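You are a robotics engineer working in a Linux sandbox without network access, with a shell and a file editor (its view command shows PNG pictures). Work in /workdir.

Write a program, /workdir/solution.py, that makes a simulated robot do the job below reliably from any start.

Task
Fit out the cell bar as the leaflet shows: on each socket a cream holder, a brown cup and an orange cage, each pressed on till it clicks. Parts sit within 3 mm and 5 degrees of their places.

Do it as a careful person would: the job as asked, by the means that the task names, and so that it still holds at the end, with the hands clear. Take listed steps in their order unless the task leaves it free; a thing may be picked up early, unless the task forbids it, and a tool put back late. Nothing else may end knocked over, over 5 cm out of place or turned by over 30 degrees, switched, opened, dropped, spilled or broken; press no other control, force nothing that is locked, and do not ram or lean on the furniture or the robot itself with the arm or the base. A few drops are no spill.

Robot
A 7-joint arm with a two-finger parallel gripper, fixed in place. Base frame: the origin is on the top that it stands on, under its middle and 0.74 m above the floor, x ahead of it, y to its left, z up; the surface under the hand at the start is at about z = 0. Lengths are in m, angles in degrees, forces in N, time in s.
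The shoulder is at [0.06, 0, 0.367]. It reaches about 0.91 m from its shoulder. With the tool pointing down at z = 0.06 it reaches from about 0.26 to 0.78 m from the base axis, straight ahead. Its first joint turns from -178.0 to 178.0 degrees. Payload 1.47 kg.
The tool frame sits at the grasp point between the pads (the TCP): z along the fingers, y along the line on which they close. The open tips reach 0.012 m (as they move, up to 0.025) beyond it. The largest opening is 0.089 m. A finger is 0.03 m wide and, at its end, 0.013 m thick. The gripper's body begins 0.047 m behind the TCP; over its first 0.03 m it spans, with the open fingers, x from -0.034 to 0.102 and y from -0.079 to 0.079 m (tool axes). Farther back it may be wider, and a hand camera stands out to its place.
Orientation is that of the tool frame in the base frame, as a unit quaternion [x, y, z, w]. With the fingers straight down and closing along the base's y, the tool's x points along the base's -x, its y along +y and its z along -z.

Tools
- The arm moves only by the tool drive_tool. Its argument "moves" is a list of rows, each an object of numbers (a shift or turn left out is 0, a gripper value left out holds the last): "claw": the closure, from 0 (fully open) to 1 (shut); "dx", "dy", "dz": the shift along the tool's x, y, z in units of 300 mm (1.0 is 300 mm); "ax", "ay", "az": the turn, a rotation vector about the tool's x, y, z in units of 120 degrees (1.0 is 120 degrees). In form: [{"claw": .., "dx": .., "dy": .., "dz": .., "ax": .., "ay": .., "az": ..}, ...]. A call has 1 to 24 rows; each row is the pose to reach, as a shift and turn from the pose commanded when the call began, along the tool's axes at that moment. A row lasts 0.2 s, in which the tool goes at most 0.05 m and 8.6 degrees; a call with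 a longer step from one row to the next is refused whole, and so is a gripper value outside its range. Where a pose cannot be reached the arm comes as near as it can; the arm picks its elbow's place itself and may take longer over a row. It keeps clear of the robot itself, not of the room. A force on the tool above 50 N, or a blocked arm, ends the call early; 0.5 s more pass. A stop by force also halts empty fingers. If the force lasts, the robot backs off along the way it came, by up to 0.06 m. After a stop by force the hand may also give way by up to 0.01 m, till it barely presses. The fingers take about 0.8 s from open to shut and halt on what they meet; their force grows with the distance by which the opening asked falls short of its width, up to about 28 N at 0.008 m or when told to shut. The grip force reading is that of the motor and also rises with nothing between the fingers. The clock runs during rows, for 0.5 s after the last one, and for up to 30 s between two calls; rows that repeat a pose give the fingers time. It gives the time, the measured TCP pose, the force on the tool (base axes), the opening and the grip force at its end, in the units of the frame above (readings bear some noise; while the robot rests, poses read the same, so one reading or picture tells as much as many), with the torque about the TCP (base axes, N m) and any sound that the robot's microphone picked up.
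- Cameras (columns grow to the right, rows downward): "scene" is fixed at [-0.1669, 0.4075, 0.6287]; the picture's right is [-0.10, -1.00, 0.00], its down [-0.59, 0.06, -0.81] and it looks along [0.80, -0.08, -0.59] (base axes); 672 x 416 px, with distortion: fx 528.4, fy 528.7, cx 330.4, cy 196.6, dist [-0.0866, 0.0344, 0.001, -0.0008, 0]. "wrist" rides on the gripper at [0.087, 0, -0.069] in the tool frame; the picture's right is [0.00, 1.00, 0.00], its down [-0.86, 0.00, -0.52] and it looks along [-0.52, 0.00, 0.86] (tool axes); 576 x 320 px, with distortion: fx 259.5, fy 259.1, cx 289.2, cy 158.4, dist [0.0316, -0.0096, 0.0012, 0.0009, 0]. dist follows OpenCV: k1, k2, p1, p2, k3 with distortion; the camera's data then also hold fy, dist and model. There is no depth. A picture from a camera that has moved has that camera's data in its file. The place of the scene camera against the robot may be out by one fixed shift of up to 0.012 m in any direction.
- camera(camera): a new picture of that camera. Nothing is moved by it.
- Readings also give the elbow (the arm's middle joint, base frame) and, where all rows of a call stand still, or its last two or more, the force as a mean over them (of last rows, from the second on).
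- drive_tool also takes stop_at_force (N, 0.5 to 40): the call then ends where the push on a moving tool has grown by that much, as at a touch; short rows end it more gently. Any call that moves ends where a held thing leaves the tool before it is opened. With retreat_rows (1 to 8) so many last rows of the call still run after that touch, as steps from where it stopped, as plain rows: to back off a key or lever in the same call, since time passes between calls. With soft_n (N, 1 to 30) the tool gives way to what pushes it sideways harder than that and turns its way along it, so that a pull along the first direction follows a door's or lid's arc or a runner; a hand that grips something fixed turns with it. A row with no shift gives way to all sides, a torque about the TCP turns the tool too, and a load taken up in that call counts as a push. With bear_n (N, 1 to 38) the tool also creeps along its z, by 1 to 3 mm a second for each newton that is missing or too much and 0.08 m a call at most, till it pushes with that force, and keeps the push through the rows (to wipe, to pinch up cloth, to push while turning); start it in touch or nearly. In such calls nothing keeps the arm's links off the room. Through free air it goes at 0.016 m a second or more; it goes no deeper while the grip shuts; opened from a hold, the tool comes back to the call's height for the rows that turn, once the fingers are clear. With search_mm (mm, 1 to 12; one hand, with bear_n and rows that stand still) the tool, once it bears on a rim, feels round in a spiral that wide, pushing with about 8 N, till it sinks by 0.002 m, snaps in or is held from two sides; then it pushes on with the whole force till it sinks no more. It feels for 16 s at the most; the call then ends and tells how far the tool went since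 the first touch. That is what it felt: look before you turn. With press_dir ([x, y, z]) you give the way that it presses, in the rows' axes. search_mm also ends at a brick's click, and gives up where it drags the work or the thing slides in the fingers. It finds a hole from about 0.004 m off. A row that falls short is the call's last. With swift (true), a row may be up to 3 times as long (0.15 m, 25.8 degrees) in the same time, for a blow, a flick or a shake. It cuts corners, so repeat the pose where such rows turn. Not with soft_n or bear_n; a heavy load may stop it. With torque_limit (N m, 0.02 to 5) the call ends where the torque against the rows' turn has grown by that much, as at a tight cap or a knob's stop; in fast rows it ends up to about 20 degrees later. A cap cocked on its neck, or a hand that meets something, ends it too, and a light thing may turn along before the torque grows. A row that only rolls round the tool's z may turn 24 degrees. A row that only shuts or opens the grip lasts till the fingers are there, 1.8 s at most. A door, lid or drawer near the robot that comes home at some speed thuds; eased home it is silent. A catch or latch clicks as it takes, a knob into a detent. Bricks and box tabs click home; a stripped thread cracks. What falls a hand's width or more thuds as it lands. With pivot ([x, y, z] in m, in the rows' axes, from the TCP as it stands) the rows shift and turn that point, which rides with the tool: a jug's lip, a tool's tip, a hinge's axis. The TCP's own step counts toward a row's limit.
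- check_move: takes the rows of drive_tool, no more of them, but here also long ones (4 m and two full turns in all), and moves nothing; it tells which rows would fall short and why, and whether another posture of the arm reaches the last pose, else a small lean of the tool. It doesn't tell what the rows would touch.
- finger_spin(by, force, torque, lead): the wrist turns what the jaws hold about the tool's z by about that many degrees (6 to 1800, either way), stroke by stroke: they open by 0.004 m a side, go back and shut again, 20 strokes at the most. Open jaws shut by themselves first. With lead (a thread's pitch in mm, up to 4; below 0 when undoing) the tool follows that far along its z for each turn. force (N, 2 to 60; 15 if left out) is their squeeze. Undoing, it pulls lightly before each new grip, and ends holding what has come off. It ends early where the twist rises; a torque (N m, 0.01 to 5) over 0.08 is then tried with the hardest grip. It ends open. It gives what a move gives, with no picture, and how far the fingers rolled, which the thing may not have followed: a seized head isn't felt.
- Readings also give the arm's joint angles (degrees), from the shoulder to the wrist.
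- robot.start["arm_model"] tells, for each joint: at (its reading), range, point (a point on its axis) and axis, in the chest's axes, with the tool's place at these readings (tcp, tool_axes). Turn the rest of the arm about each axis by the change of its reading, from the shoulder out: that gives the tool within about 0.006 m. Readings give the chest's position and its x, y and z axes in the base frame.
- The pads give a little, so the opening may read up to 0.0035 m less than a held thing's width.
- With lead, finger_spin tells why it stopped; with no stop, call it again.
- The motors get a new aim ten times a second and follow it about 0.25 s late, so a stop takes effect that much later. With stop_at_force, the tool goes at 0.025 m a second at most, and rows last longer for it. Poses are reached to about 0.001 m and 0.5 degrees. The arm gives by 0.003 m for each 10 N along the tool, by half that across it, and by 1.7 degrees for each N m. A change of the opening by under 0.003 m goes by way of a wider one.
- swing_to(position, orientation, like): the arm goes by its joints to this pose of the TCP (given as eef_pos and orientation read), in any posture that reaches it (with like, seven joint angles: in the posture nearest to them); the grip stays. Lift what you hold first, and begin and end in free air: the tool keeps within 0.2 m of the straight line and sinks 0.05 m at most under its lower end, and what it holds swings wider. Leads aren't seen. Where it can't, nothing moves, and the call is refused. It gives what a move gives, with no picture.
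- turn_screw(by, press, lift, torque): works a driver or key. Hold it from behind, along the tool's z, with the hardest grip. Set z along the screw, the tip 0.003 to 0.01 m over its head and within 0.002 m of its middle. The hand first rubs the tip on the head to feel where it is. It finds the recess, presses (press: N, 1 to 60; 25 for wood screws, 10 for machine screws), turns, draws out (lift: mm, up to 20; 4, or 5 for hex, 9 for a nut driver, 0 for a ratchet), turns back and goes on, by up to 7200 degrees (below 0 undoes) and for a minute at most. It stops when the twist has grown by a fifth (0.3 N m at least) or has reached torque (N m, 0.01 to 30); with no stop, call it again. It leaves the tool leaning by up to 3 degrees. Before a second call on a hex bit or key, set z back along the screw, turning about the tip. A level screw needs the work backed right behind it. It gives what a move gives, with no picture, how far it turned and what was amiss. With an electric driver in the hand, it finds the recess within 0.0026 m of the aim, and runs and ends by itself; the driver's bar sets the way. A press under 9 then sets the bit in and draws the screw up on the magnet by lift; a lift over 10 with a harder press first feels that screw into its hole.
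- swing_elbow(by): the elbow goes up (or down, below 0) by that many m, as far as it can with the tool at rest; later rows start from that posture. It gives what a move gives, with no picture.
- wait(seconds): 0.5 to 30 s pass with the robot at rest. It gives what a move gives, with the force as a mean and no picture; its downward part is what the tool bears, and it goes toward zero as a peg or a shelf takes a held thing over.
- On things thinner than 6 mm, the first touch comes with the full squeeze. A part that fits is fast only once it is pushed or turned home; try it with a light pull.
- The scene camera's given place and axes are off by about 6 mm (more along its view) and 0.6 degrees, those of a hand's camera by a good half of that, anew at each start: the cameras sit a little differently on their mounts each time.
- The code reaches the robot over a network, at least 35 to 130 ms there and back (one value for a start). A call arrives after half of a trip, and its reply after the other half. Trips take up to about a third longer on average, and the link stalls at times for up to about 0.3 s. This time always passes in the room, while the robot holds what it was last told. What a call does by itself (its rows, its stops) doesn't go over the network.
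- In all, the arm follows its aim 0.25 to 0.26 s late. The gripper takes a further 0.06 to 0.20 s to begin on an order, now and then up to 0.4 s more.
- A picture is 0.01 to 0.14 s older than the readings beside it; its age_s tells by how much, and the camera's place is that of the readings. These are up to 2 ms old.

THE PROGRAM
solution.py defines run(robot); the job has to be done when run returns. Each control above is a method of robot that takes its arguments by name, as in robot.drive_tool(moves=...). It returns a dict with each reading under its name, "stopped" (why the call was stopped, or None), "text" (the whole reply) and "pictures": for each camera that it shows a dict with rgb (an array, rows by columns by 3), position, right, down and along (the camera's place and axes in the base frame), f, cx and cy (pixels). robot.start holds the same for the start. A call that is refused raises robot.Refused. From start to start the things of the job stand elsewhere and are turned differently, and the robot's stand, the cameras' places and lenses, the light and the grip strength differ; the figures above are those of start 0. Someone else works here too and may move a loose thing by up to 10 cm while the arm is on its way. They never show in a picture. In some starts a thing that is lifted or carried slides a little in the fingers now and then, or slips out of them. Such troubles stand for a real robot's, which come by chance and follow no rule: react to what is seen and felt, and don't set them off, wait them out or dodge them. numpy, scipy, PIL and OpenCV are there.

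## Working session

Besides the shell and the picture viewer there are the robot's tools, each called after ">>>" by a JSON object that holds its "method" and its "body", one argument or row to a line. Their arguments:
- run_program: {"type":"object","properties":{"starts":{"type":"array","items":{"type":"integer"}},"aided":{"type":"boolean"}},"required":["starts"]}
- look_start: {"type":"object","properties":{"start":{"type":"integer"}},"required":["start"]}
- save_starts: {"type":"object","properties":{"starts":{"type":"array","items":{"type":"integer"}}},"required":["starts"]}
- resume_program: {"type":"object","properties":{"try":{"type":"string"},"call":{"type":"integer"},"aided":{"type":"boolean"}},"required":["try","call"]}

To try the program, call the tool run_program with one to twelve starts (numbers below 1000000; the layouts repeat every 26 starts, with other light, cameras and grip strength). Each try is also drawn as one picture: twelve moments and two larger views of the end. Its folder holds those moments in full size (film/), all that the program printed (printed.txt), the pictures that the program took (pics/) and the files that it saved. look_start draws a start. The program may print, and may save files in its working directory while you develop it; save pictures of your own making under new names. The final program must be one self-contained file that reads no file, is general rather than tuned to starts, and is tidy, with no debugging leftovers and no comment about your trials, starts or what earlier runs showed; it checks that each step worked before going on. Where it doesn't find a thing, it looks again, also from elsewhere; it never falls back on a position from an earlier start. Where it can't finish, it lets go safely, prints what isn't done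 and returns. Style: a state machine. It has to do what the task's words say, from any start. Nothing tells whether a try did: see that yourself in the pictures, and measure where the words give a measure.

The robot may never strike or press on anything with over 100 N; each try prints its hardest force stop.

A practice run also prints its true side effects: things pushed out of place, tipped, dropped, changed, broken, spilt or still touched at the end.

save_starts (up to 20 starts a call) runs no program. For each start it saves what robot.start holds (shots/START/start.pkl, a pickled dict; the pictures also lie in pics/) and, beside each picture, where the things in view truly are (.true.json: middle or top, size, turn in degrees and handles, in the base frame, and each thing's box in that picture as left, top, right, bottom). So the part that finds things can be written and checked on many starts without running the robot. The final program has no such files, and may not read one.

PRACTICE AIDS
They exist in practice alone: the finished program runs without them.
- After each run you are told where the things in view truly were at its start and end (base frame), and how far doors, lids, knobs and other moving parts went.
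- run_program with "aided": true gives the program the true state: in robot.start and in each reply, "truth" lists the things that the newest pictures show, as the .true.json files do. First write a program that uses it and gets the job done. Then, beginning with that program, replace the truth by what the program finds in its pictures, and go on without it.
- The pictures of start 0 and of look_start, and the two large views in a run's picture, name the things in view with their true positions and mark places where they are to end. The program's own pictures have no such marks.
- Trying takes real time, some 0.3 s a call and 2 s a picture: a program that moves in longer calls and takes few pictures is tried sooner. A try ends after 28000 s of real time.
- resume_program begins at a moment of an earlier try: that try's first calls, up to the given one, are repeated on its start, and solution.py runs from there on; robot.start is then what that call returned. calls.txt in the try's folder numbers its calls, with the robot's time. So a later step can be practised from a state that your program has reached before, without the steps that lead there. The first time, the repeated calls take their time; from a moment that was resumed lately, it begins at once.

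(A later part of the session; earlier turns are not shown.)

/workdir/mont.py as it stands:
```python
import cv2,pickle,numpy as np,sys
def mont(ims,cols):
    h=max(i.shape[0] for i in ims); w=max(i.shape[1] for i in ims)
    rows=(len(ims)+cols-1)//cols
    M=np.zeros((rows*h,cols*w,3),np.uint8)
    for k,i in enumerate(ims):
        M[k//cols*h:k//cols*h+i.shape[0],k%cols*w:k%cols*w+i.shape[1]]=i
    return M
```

View /workdir/v/m1.png

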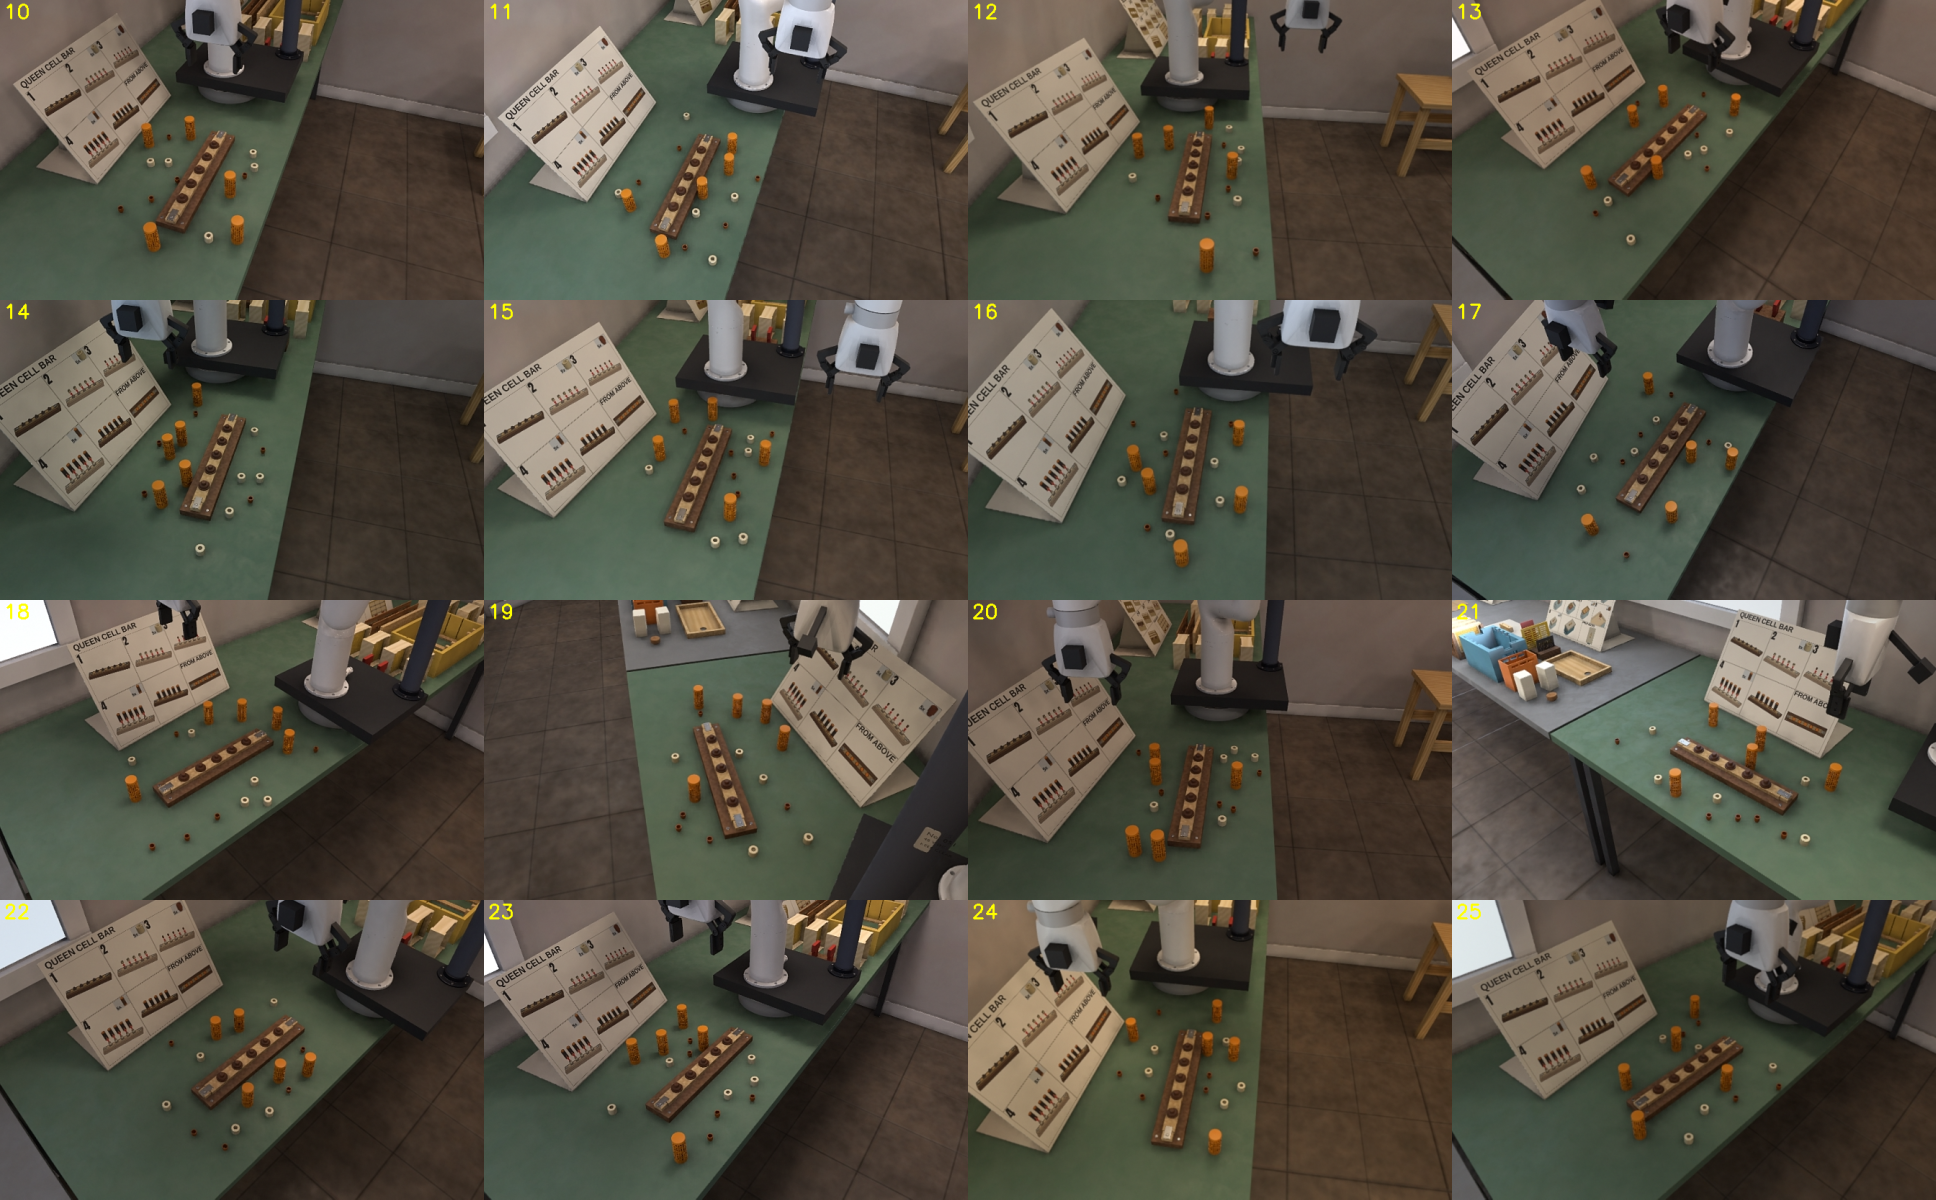

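View /workdir/v/m2.png

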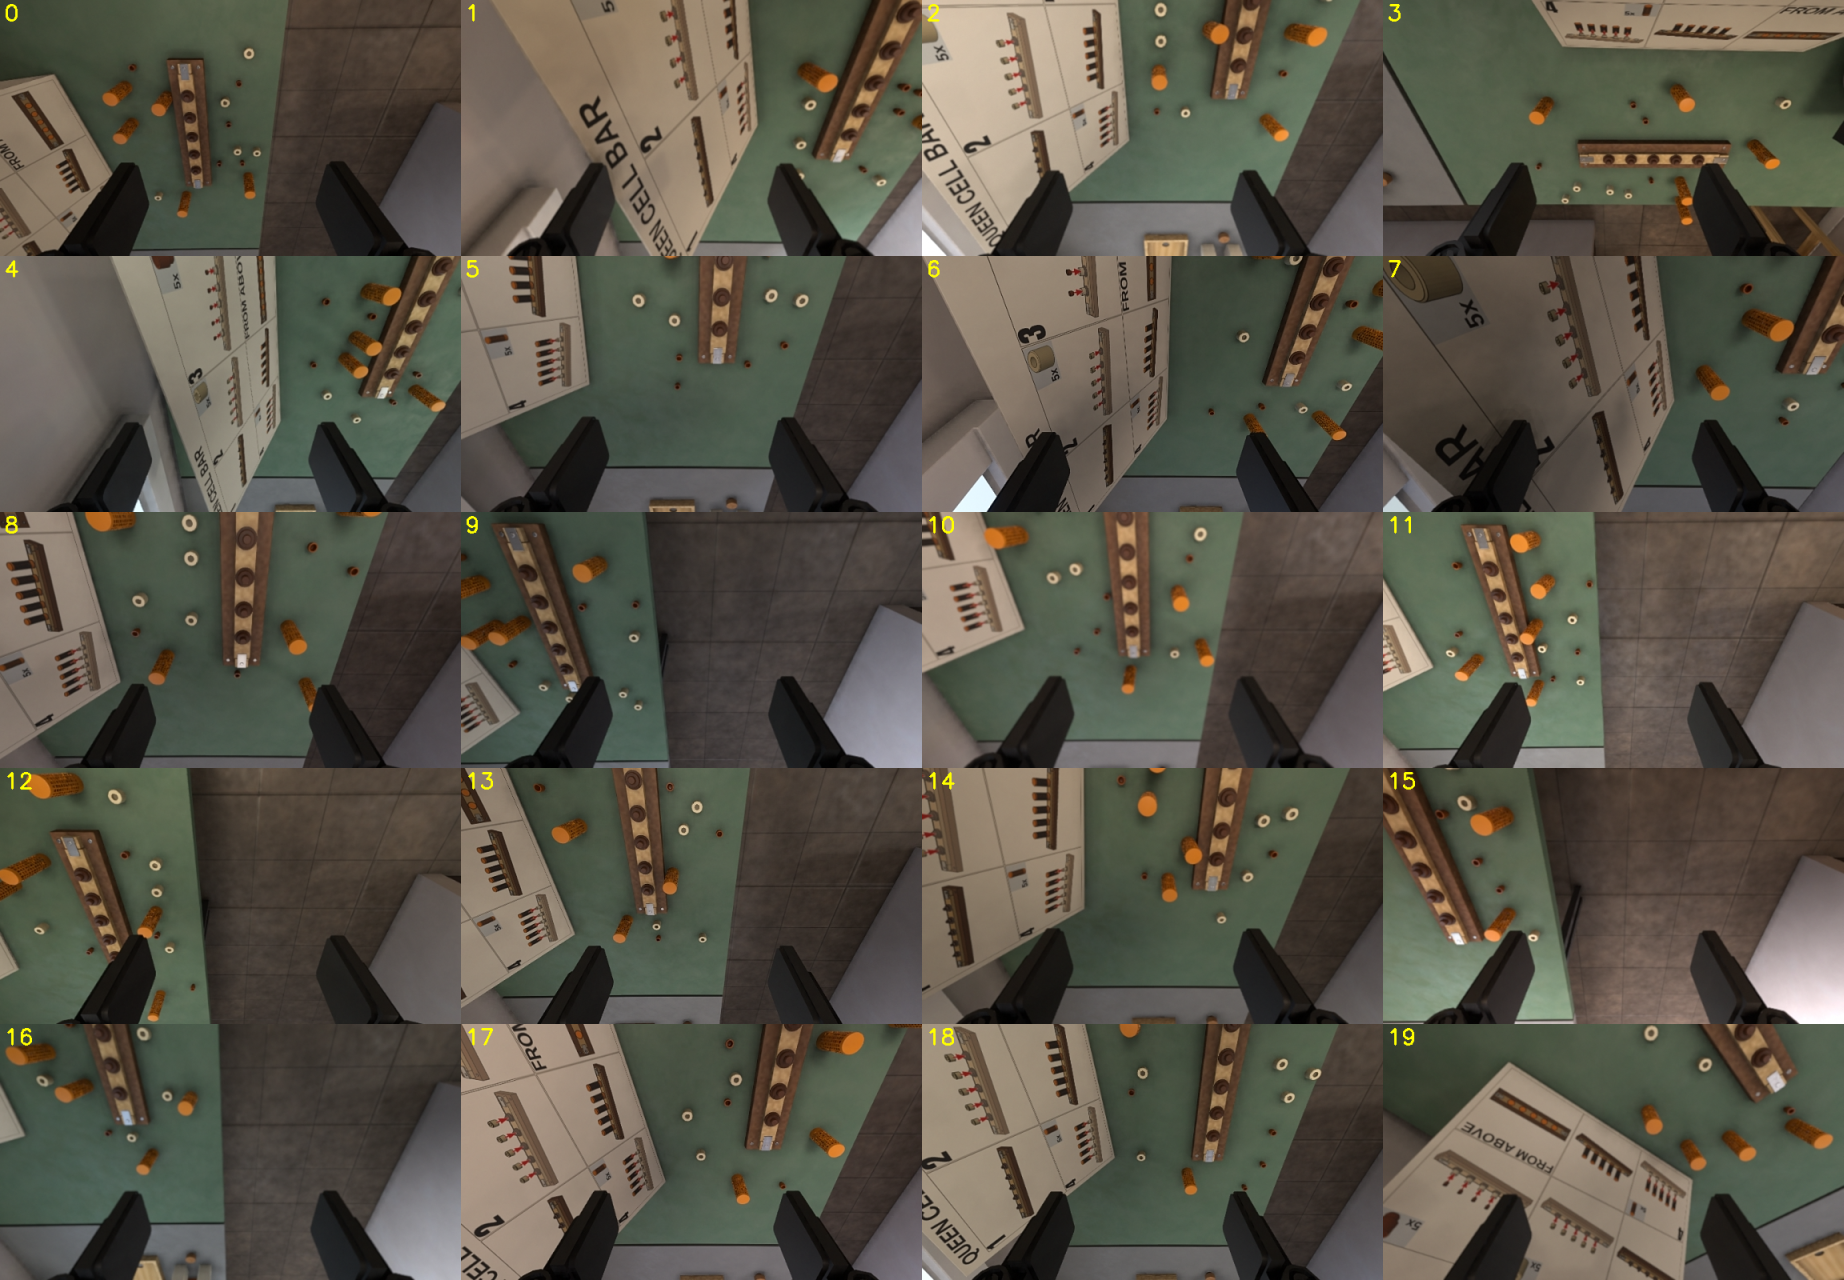

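```bash
cd /workdir; mkdir -p exp; cat > exp/base.py <<'E'
import numpy as np, time, pickle
from scipy.spatial.transform import Rotation as Rot, Slerp
np.set_printoptions(precision=4, suppress=True, linewidth=160)
def down(yaw=0.0):
    return Rot.from_euler('z', yaw, degrees=True) * Rot.from_quat([0, 1, 0, 0])
class A:
    def __init__(s, robot):
        s.r = robot; s.take(robot.start); s.log=[]
    def take(s, rep):
        s.rep = rep
        if 'eef_pos' in rep:
            s.p = np.array(rep['eef_pos'], float); s.R = Rot.from_quat(rep['orientation'])
        return rep
    def rows(s, p, R, step=0.045, ang=8.0):
        d = s.R.inv().apply(np.asarray(p) - s.p); w = (s.R.inv() * R).as_rotvec(degrees=True)
        n = max(1, int(np.ceil(max(np.linalg.norm(d) / step, np.linalg.norm(w) / ang))))
        return [dict(zip(('dx','dy','dz','ax','ay','az'), map(float, np.r_[d * k / n / .3, w * k / n / 120]))) for k in range(1, n + 1)]
    def go(s, p, R=None, step=0.045, claw=None, **kw):
        R = s.R if R is None else R
        while True:
            rows = s.rows(p, R, step)
            if claw is not None:
                for r in rows: r['claw'] = claw
            rep = s.take(s.r.drive_tool(moves=rows[:24], **kw))
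            if len(rows) <= 24 or rep['stopped']: return rep
    def claw(s, c):
        return s.take(s.r.drive_tool(moves=[{'claw': c}]))
    def pic(s, cam='wrist'):
        rep = s.r.camera(camera=cam)
        s.log.append(dict(p=s.p, q=s.R.as_quat(), gap=s.rep.get('finger_gap'), cam=cam, pic=rep['pictures'][cam], truth=rep.get('truth')))
        return rep
    def save(s):
        pickle.dump(s.log, open('log.pkl', 'wb'))
E
cat > exp/e1.py <<'E'
def run(robot):
    a = A(robot)
    print(robot.start.get('truth'))
    rep = a.go([0.45, 0.29, 0.2], down(0))
    print(rep['text']); print(rep.keys(), rep['pictures'].keys())
    rep = a.pic(); print(rep['text'], rep.keys())
    for c in (0.25,0.5,0.6,0.7,0.8,0.9,1.0):
        rep = a.claw(c); print(c, rep['t'], rep['finger_gap'], rep['grasp_force'], rep['eef_pos'])
        if c in (0.5,0.7,1.0): a.pic(); a.pic('scene')
    a.claw(0)
    a.go([0.45, 0.29, 0.11], down(0)); a.pic(); print(a.rep['text'])
    a.go([0.45, 0.29, 0.11], down(90)); a.pic(); a.pic('scene'); print(a.rep['text'])
    print(robot.check_move(moves=[{'dy':1.5}]))
    print(robot.check_move(moves=[{'dz':-.1}]))
    print(robot.wait(seconds=0.5)['text'])
    a.save()
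E
cat exp/base.py exp/e1.py > solution.py
```

```text
(no output)
```

>>> {"method": "run_program", "body": {
  "starts": [0],
  "aided": true
}}

```text
start 0: the program ran to its end; ended at 19 s after 24 calls; force stops 0; side effects: none; picture: runs/003_start0/film.png
truly, at the start (base frame, m): cup holder middle [0.545, 0.38, 0.008], turned -24.0 degrees; cell cup middle [0.585, 0.393, 0.008], turned 147.0 degrees; queen cage middle [0.468, 0.134, 0.034], turned 178.0 degrees; cup holder middle [0.549, 0.428, 0.008], turned -23.0 degrees; cell cup middle [0.586, 0.333, 0.008], turned -85.0 degrees; queen cage middle [0.639, 0.41, 0.034], turned 154.0 degrees; cup holder middle [0.708, 0.154, 0.008], turned 67.0 degrees; cell cup middle [0.37, 0.38, 0.008], turned -106.0 degrees; queen cage middle [0.709, 0.233, 0.034], turned -163.0 degrees; cup holder middle [0.412, 0.351, 0.008], turned 153.0 degrees; cell cup middle [0.337, 0.17, 0.008], turned 132.0 degrees; queen cage middle [0.402, 0.225, 0.034], turned -94.0 degrees; cup holder middle [0.31, 0.398, 0.008], turned -125.0 degrees; cell cup middle [0.468, 0.358, 0.008], turned 25.0 degrees; queen cage middle [0.38, 0.141, 0.034], turned -126.0 degrees
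truly, at the end (base frame, m): cup holder middle [0.545, 0.38, 0.008], turned -24.0 degrees; cell cup middle [0.585, 0.393, 0.008], turned 147.0 degrees; queen cage middle [0.468, 0.134, 0.034], turned 178.0 degrees; cup holder middle [0.549, 0.428, 0.008], turned -23.0 degrees; cell cup middle [0.586, 0.333, 0.008], turned -85.0 degrees; queen cage middle [0.639, 0.41, 0.034], turned 154.0 degrees; cup holder middle [0.708, 0.154, 0.008], turned 67.0 degrees; cell cup middle [0.37, 0.38, 0.008], turned -106.0 degrees; cup holder middle [0.412, 0.351, 0.008], turned 153.0 degrees; cell cup middle [0.337, 0.17, 0.008], turned 132.0 degrees; queen cage middle [0.402, 0.225, 0.034], turned -94.0 degrees; cup holder middle [0.31, 0.398, 0.008], turned -125.0 degrees; cell cup middle [0.468, 0.358, 0.008], turned 25.0 degrees; queen cage middle [0.38, 0.141, 0.034], turned -126.0 degrees; cell bar leaflet middle [0.573, -0.059, 0.133], turned -172.0 degrees
tre': [0.545, 0.38, 0.008], 'size': [0.019, 0.019, 0.016], 'yaw': -24.0, 'tilt': 0, 'foot_top_z': [0.0, 0.016]}, {'name': 'cell cup', 'centre': [0.585, 0.393, 0.008], 'size': [0.012, 0.012, 0.015], 'yaw': 147.0, 'tilt': 0, 'foot_top_z': [0.0, 0.015]}, {'name': 'queen cage', 'centre': [0.468, 0.134, 0.034], 'size': [0.027, 0.027, 0.068], 'yaw': 178.0, 'tilt': 0, 'foot_top_z': [0.0, 0.068]}, {'name': 'cup holder', 'centre': [0.549, 0.428, 0.008], 'size': [0.019, 0.019, 0.016], 'yaw': -23.0, 'tilt': 0, 'foot_top_z': [0.0, 0.016]}, {'name': 'cell cup', 'centre': [0.586, 0.333, 0.008], 'size': [0.012, 0.012, 0.015], 'yaw': -85.0, 'tilt': 0, 'foot_top_z': [0.0, 0.015]}, {'name': 'queen cage', 'centre': [0.639, 0.41, 0.034], 'size': [0.027, 0.027, 0.068], 'yaw': 154.0, 'tilt': 0, 'foot_top_z': [0.0, 0.068]}, {'name': 'cup holder',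 'centre': [0.708, 0.154, 0.008], 'size': [0.019, 0.019, 0.016], 'yaw': 67.0, 'tilt': 0, 'foot_top_z': [0.0, 0.016]}, {'name': 'cell cup', 'centre': [0.37, 0.38, 0.008], 'size': [0.012, 0.012, 0.015], 'yaw': -106.0, 'tilt': 0, 'foot_top_z': [0.0, 0.015]}, {'name': 'cup holder', 'centre': [0.412, 0.351, 0.008], 'size': [0.019, 0.019, 0.016], 'yaw': 153.0, 'tilt': 0, 'foot_top_z': [0.0, 0.016]}, {'name': 'cell cup', 'centre': [0.337, 0.17, 0.008], 'size': [0.012, 0.012, 0.015], 'yaw': 132.0, 'tilt': 0, 'foot_top_z': [0.0, 0.015]}, {'name': 'queen cage', 'centre': [0.402, 0.225, 0.034], 'size': [0.027, 0.027, 0.068], 'yaw': -94.0, 'tilt': 0, 'foot_top_z': [0.0, 0.068]}, {'name': 'cup holder', 'centre': [0.31, 0.398, 0.008], 'size': [0.019, 0.019, 0.016], 'yaw': -125.0, 'tilt': 0, 'foot_top_z': [0.0, 0.016]}, {'name': 'cell cup', 'centre': [0.468, 0.358, 0.008], 'size': [0.012, 0.012, 0.015], 'yaw': 25.0, 'tilt': 0, 'foot_top_z': [0.0, 0.015]}, {'name': 'queen cage', 'centre': [0.38, 0.141, 0.034], 'size': [0.027, 0.027, 0.068], 'yaw': -126.0, 'tilt': 0, 'foot_top_z': [0.0, 0.068]}, {'name': 'cell bar leaflet', 'centre': [0.573, -0.059, 0.133], 'size': [0.42, 0.193, 0.265], 'yaw': -172.0, 'tilt': 0, 'foot_top_z': [0.0, 0.265]}], 'pictures': {}}
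t: 18.8
eef_pos: [0.4493, 0.2895, 0.1083]
orientation: [-0.641, 0.768, 0.0, 0.004]
force: [-0.3, -0.5, -0.4]
mean force: [-0.2, -0.45, 0.2]
wrist_torque: [0.01, 0.0, 0.0]
finger_gap: 0.0887
grasp_force: 0.0
joint angles: [-33.7, 83.0, 84.6, 118.9, -86.7, 81.6, -175.1]
elbow: [0.3305, -0.1157, 0.3985]
chest position: [0.0001, 0.0, 0.3671]
chest axes: [[1.0, 0.0, 0.0], [0.0, 1.0, 0.0], [0.0, 0.0, 1.0]]
```

```bash
cd /workdir; ls runs/003_start0 runs/003_start0/*/; cat runs/003_start0/calls.txt | cut -c1-200; cut -c1-700 runs/003_start0/printed.txt | tail -n +2
```

```text
runs/003_start0:
calls.txt
film
film.png
log.pkl
pics
printed.txt
solution.py

runs/003_start0/film/:
00_0s.png
01_4s.png
02_4s.png
03_7s.png
04_7s.png
05_11s.png
06_11s.png
07_17s.png
08_17s.png
09_18s.png
10_18s.png
11_19s.png

runs/003_start0/pics/:
000_scene.json
000_scene.png
000_wrist.json
000_wrist.png
002_wrist.json
002_wrist.png
005_wrist.json
005_wrist.png
006_scene.json
006_scene.png
009_wrist.json
009_wrist.png
010_scene.json
010_scene.png
014_wrist.json
014_wrist.png
015_scene.json
015_scene.png
018_wrist.json
018_wrist.png
021_wrist.json
021_wrist.png
022_scene.json
022_scene.png
1 1.8 s drive_tool
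2 1.9 s camera
3 3.1 s drive_tool
4 4.3 s drive_tool
5 4.4 s camera
6 4.5 s camera
7 5.7 s drive_tool
8 6.7 s drive_tool
9 6.7 s camera
10 6.8 s camera
11 8.1 s drive_tool
12 9.2 s drive_tool
13 10.4 s drive_tool
14 10.5 s camera
15 10.6 s camera
16 12.4 s drive_tool
17 13.6 s drive_tool
18 13.7 s camera
19 17.4 s drive_tool
20 17.5 s camera
21 17.6 s camera
22 17.7 s check_move
23 17.8 s check_move
24 18.8 s wait
t: 1.8
eef_pos: [0.4487, 0.29, 0.2013]
orientation: [0.0, 1.0, 0.0, -0.002]
force: [-0.4, -0.2, 0.5]
wrist_torque: [0.03, 0.0, 0.01]
finger_gap: 0.0888
grasp_force: 0.0
joint angles: [38.8, 12.8, -2.2, 123.2, 0.9, 44.1, -143.9]
elbow: [0.1515, 0.0695, 0.6442]
joints allow a turn about the tool's z of: [360.0, -30.0]
chest position: [0.0001, 0.0, 0.3671]
chest axes: [[1.0, 0.0, 0.0], [0.0, 1.0, 0.0], [0.0, 0.0, 1.0]]
dict_keys(['stopped', 'text', 't', 'eef_pos', 'orientation', 'force', 'wrist_torque', 'finger_gap', 'grasp_force', 'joint angles', 'elbow', "joints allow a turn about the tool's z of", 'chest position', 'chest axes', 'truth', 'pictures']) dict_keys([])
taken dict_keys(['stopped', 'text', 'taken', 'truth', 'pictures'])
0.25 3.1 0.0669 0.1 [0.4486, 0.2907, 0.2014]
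0.5 4.3 0.0447 0.0 [0.4486, 0.2907, 0.2014]
0.6 5.7 0.0362 0.1 [0.4483, 0.2905, 0.2015]
0.7 6.7 0.0269 0.1 [0.4483, 0.2905, 0.2014]
0.8 8.1 0.0179 0.1 [0.4483, 0.2905, 0.2014]
0.9 9.2 0.0081 0.1 [0.4484, 0.2906, 0.2024]
1.0 10.4 0.0 22.8 [0.4484, 0.2906, 0.2024]
t: 13.6
eef_pos: [0.4512, 0.2911, 0.1093]
orientation: [0.001, 1.0, -0.001, -0.002]
force: [-0.4, -0.7, 0.4]
wrist_torque: [0.05, 0.0, -0.03]
finger_gap: 0.0887
grasp_force: 0.1
joint angles: [37.5, 24.8, -0.9, 124.3, 0.8, 31.0, -143.9]
elbow: [0.1939, 0.1055, 0.6131]
joints allow a turn about the tool's z of: [360.0, -70.0]
chest position: [0.0001, 0.0, 0.3671]
chest axes: [[1.0, 0.0, 0.0], [0.0, 1.0, 0.0], [0.0, 0.0, 1.0]]
t: 17.4
eef_pos: [0.4494, 0.2895, 0.1083]
orientation: [-0.641, 0.768, 0.0, 0.004]
force: [0.0, -0.5, -0.9]
wrist_torque: [0.02, 0.02, 0.0]
finger_gap: 0.0887
grasp_force: 0.1
joint angles: [-33.7, 83.0, 84.6, 118.9, -86.7, 81.6, -175.1]
elbow: [0.3305, -0.1157, 0.3985]
out of reach, approached as far as the arm can: row 11 (row 11: joint 7 at its end (1 is at the shoulder); short by 0.0 m and 3.0 degrees)
joints allow a turn about the tool's z of: [350.0, 0.0]
chest position: [0.0001, 0.0, 0.3671]
chest axes: [[1.0, 0.0, 0.0], [0.0, 1.0, 0.0], [0.0, 0.0, 1.0]]
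{'stopped': None, 'text': 'every row is in reach', 'every row is in reach': '', 'truth': [{'name': 'cup holder', 'centre': [0.545, 0.38, 0.008], 'size': [0.019, 0.019, 0.016], 'yaw': -24.0, 'tilt': 0, 'foot_top_z': [0.0, 0.016]}, {'name': 'cell cup', 'centre': [0.585, 0.393, 0.008], 'size': [0.012, 0.012, 0.015], 'yaw': 147.0, 'tilt': 0, 'foot_top_z': [0.0, 0.015]}, {'name': 'queen cage', 'centre': [0.468, 0.134, 0.034], 'size': [0.027, 0.027, 0.068], 'yaw': 178.0, 'tilt': 0, 'foot_top_z': [0.0, 0.068]}, {'name': 'cup holder', 'centre': [0.549, 0.428, 0.008], 'size': [0.019, 0.019, 0.016], 'yaw': -23.0, 'tilt': 0, 'foot_top_z': [0.0, 0.016]}, {'name': 'cell cup', 'centre': [0.586, 0.333, 0.0
{'stopped': None, 'text': 'every row is in reach', 'every row is in reach': '', 'truth': [{'name': 'cup holder', 'centre': [0.545, 0.38, 0.008], 'size': [0.019, 0.019, 0.016], 'yaw': -24.0, 'tilt': 0, 'foot_top_z': [0.0, 0.016]}, {'name': 'cell cup', 'centre': [0.585, 0.393, 0.008], 'size': [0.012, 0.012, 0.015], 'yaw': 147.0, 'tilt': 0, 'foot_top_z': [0.0, 0.015]}, {'name': 'queen cage', 'centre': [0.468, 0.134, 0.034], 'size': [0.027, 0.027, 0.068], 'yaw': 178.0, 'tilt': 0, 'foot_top_z': [0.0, 0.068]}, {'name': 'cup holder', 'centre': [0.549, 0.428, 0.008], 'size': [0.019, 0.019, 0.016], 'yaw': -23.0, 'tilt': 0, 'foot_top_z': [0.0, 0.016]}, {'name': 'cell cup', 'centre': [0.586, 0.333, 0.0
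t: 18.8
eef_pos: [0.4493, 0.2895, 0.1083]
orientation: [-0.641, 0.768, 0.0, 0.004]
force: [-0.3, -0.5, -0.4]
mean force: [-0.2, -0.45, 0.2]
wrist_torque: [0.01, 0.0, 0.0]
finger_gap: 0.0887
grasp_force: 0.0
joint angles: [-33.7, 83.0, 84.6, 118.9, -86.7, 81.6, -175.1]
elbow: [0.3305, -0.1157, 0.3985]
chest position: [0.0001, 0.0, 0.3671]
chest axes: [[1.0, 0.0, 0.0], [0.0, 1.0, 0.0], [0.0, 0.0, 1.0]]
```

View /workdir/runs/003_start0/film.png

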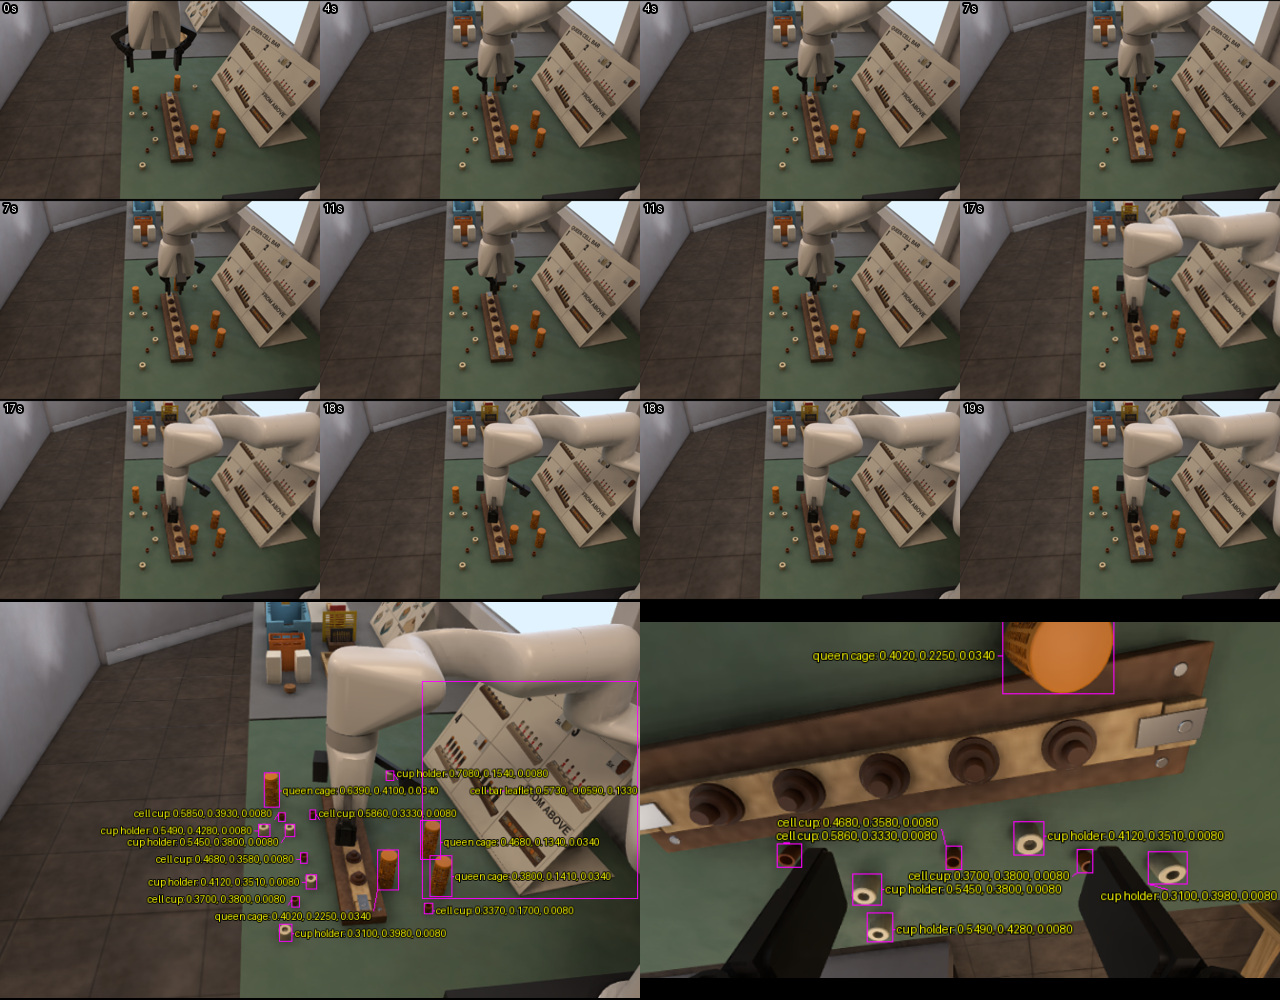

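```bash
cd /workdir; python3 -c "
from mont import *
d='runs/003_start0/pics/'
ims=[cv2.resize(cv2.imread(d+n+'_wrist.png'),None,fx=1.7,fy=1.7,interpolation=cv2.INTER_CUBIC) for n in ('002','009','014','018')]
cv2.imwrite('v/a.png',mont(ims,2))
ims=[cv2.resize(cv2.imread(d+n+'_scene.png')[0:300,250:480],None,fx=2.4,fy=2.4,interpolation=cv2.INTER_CUBIC) for n in ('006','015','022')]
cv2.imwrite('v/b.png',mont(ims,3))
"; cat runs/003_start0/pics/0{02,18,21}_wrist.json
```

```text
{"position": [0.3622, 0.2894, 0.2708], "right": [0.0002, 1.0, -0.0009], "down": [0.8576, 0.0003, 0.5143], "along": [0.5143, -0.001, -0.8576], "f": 259.5, "cx": 289.2, "cy": 158.4, "fy": 259.1, "dist": [0.0316, -0.0096, 0.0012, 0.0009, 0], "model": "radial", "age_s": 0.104}{"position": [0.3648, 0.2909, 0.1792], "right": [0.0007, 1.0, -0.0009], "down": [0.8574, -0.0002, 0.5146], "along": [0.5146, -0.0011, -0.8574], "f": 259.5, "cx": 289.2, "cy": 158.4, "fy": 259.1, "dist": [0.0316, -0.0096, 0.0012, 0.0009, 0], "model": "radial", "age_s": 0.113}{"position": [0.4337, 0.2031, 0.1777], "right": [-0.9841, 0.178, -0.0044], "down": [0.1495, 0.8399, 0.5217], "along": [0.0966, 0.5127, -0.8531], "f": 259.5, "cx": 289.2, "cy": 158.4, "fy": 259.1, "dist": [0.0316, -0.0096, 0.0012, 0.0009, 0], "model": "radial", "age_s": 0.102}
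```

View /workdir/v/a.png

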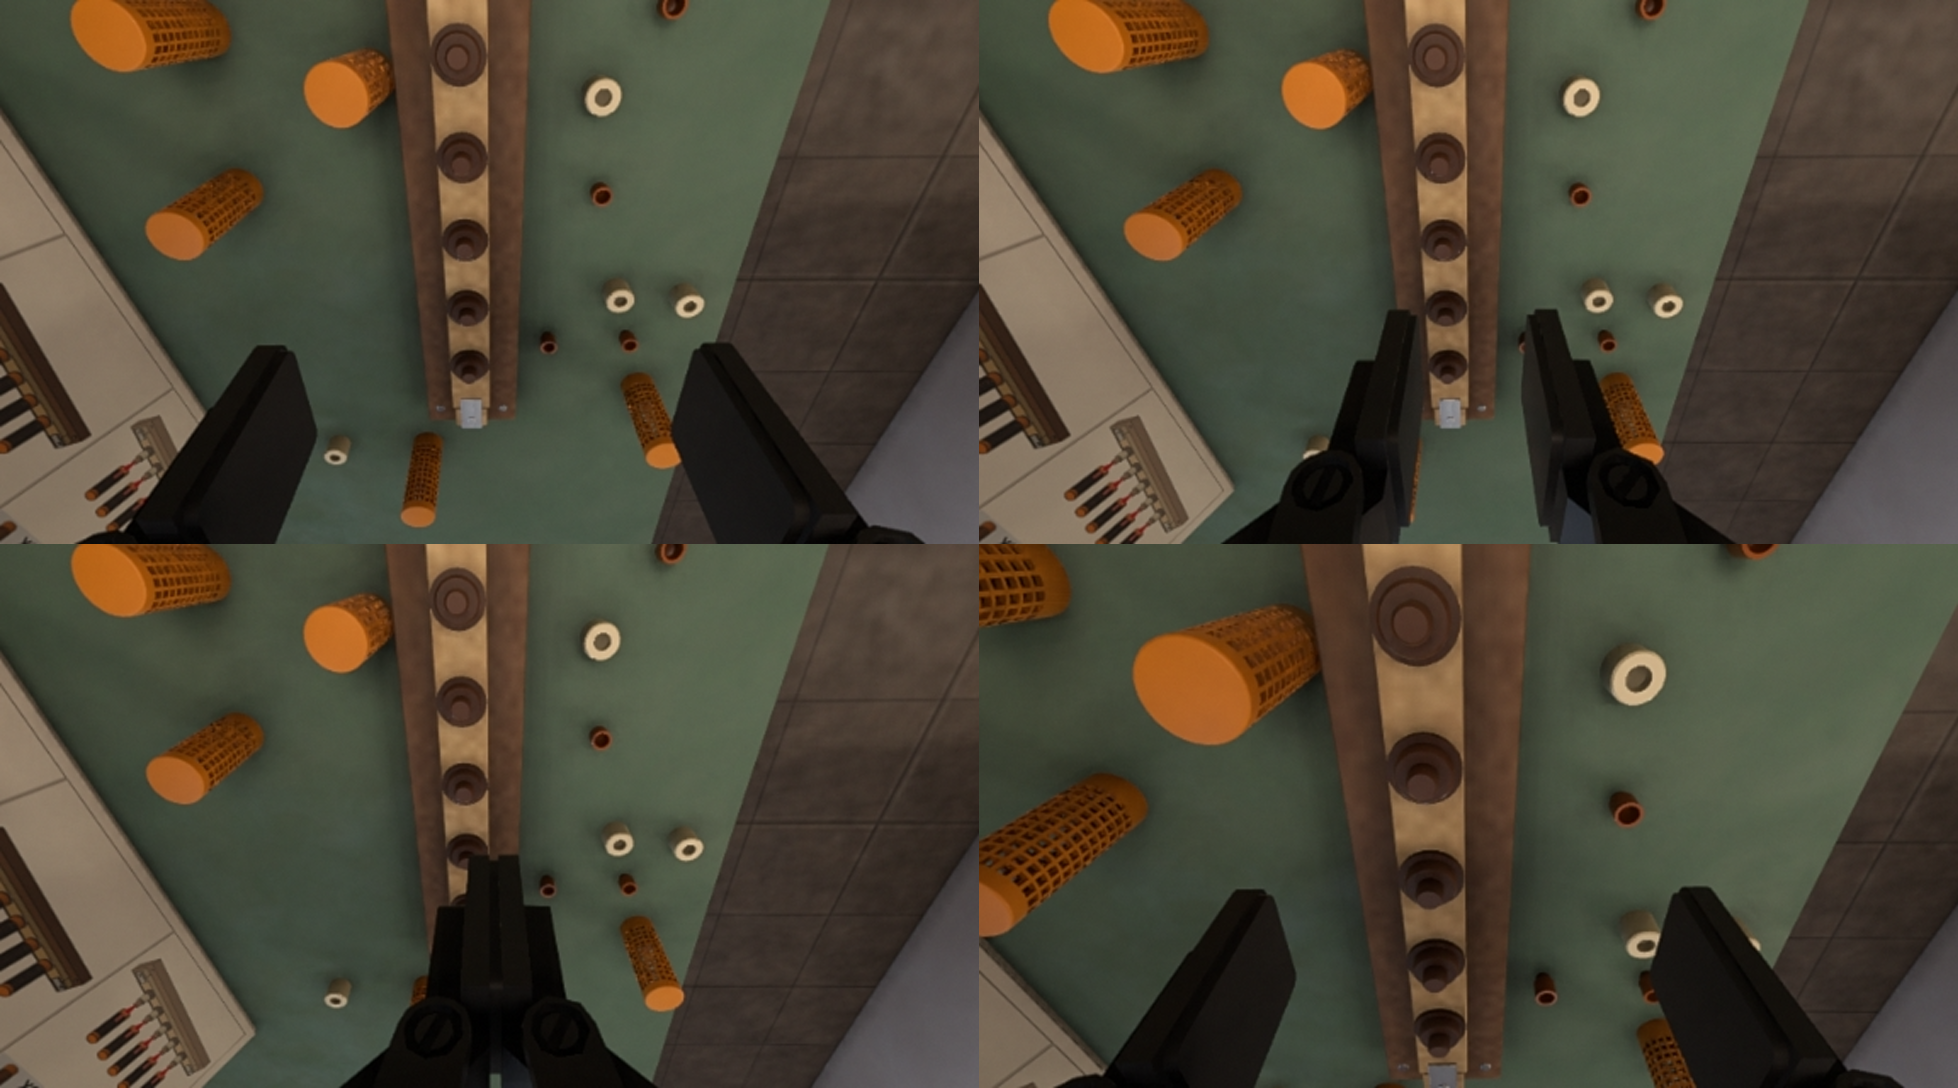

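View /workdir/v/b.png

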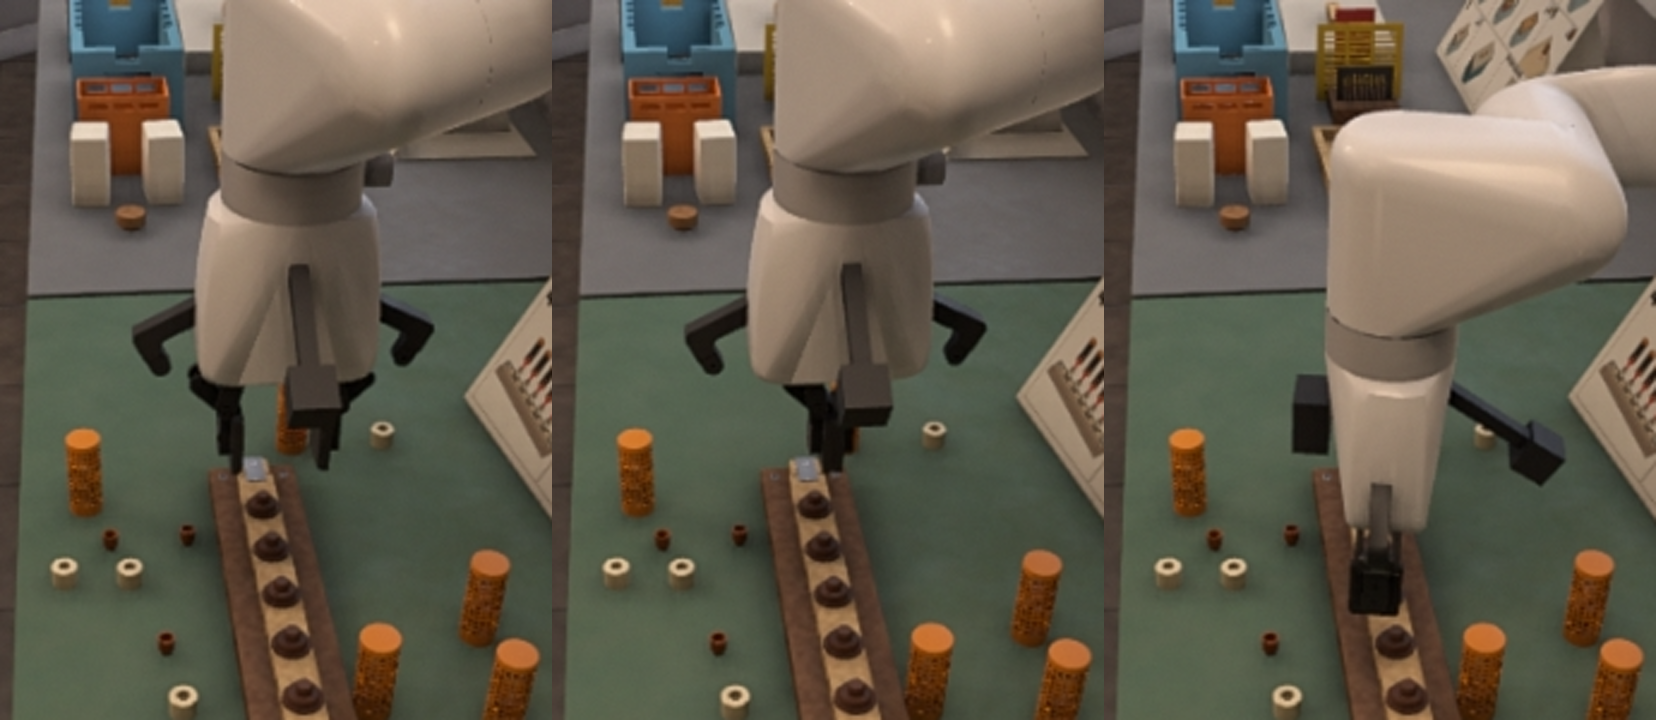

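```bash
cd /workdir; cat > exp/base.py <<'E'
import numpy as np, time, pickle
from scipy.spatial.transform import Rotation as Rot, Slerp
np.set_printoptions(precision=4, suppress=True, linewidth=160)
def down(yaw=0.0, tilt=0.0):
    return Rot.from_euler('z', yaw, degrees=True) * Rot.from_quat([0, 1, 0, 0]) * Rot.from_euler('y', tilt, degrees=True)
class A:
    def __init__(s, robot):
        s.r = robot; s.take(robot.start); s.log=[]; s.cp=s.p.copy(); s.cR=s.R
    def take(s, rep):
        s.rep = rep
        if 'eef_pos' in rep:
            s.p = np.array(rep['eef_pos'], float); s.R = Rot.from_quat(rep['orientation'])
        return rep
    def sync(s):
        s.cp=s.p.copy(); s.cR=s.R
    def rows(s, p, R, step=0.045, ang=8.0):
        d = s.cR.inv().apply(np.asarray(p) - s.cp); w = (s.cR.inv() * R).as_rotvec(degrees=True)
        n = max(1, int(np.ceil(max(np.linalg.norm(d) / step, np.linalg.norm(w) / ang))))
        return [dict(zip(('dx','dy','dz','ax','ay','az'), map(float, np.r_[d * k / n / .3, w * k / n / 120]))) for k in range(1, n + 1)]
    def go(s, p, R=None, step=0.045, claw=None, hold=0, **kw):
        R = s.cR if R is None else R
        while True:
            rows = s.rows(p, R, step)
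            rows += [dict(rows[-1]) for _ in range(hold)]
            if claw is not None:
                for r in rows: r['claw'] = claw
            rep = s.take(s.r.drive_tool(moves=rows[:24], **kw))
            r=rows[:24][-1]
            s.cp = s.cp + s.cR.apply(np.array([r['dx'],r['dy'],r['dz']])*.3)
            s.cR = s.cR*Rot.from_rotvec(np.array([r['ax'],r['ay'],r['az']])*120,degrees=True)
            if rep['stopped']: s.sync()
            if len(rows) <= 24 or rep['stopped']: return rep
    def err(s):
        return 'err mm %s deg %s j %s' % (np.round((s.p-s.cp)*1e3,1), np.round((s.R*s.cR.inv()).as_rotvec(degrees=True),2), s.rep['joint angles'])
    def claw(s, c):
        return s.take(s.r.drive_tool(moves=[{'claw': c}]))
    def wait(s,t=0.5):
        return s.take(s.r.wait(seconds=t))
    def short(s,tag=''):
        skip=('chest','elbow','joint','orientation')
        print(tag,' | '.join(l for l in s.rep['text'].split('\n') if not l.startswith(skip)))
    def pic(s, cam='wrist'):
        rep = s.r.camera(camera=cam)
        s.log.append(dict(p=s.p, q=s.R.as_quat(), gap=s.rep.get('finger_gap'), j=s.rep.get('joint angles'), cam=cam, pic=rep['pictures'][cam], truth=rep.get('truth')))
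        return rep
    def save(s):
        pickle.dump(s.log, open('log.pkl', 'wb'))
E
cat > exp/e2.py <<'E'
def run(robot):
    a = A(robot)
    for p,yaw in [((.45,.29,.2),0),((.5,.29,.13),0),((.5,.3,.13),-90),((.45,.25,.11),-90),((.45,.3,.2),-180),((.40,.29,.10),-180),((.5,.33,.10),-180),((.5,.27,.12),-270),((.42,.33,.2),-270)]:
        a.go(p, down(yaw)); print(p,yaw,a.err())
        a.wait(0.5); print('    ',a.err())
        a.pic()
    a.go((.45,.3,.15), down(-180)); print(a.err())
    for k in range(3):
        a.wait(1); print('  w',a.err())
    for ax in range(3):
        for d in (.5,.5,.5,.5,-.5,-.5,-.5,-.5,-.5,-.5,1,1):
            p=a.cp.copy(); p[ax]+=d*1e-3
            a.go(p); print(ax,d,np.round((a.p-[.45,.3,.15])*1e3,1),a.err()[:52])
    a.claw(1.0)
    for xy in [(.55,.2),(.33,.33)]:
        a.go((*xy,.15)); a.go((*xy,.04)); print(a.err())
        a.go((*xy,.015),step=.002,stop_at_force=3); a.short('touch'); a.wait(.5); a.short()
        a.go((*xy,.15)); print(a.err())
    a.save()
E
cat exp/base.py exp/e2.py > solution.py
```

```text
(no output)
```

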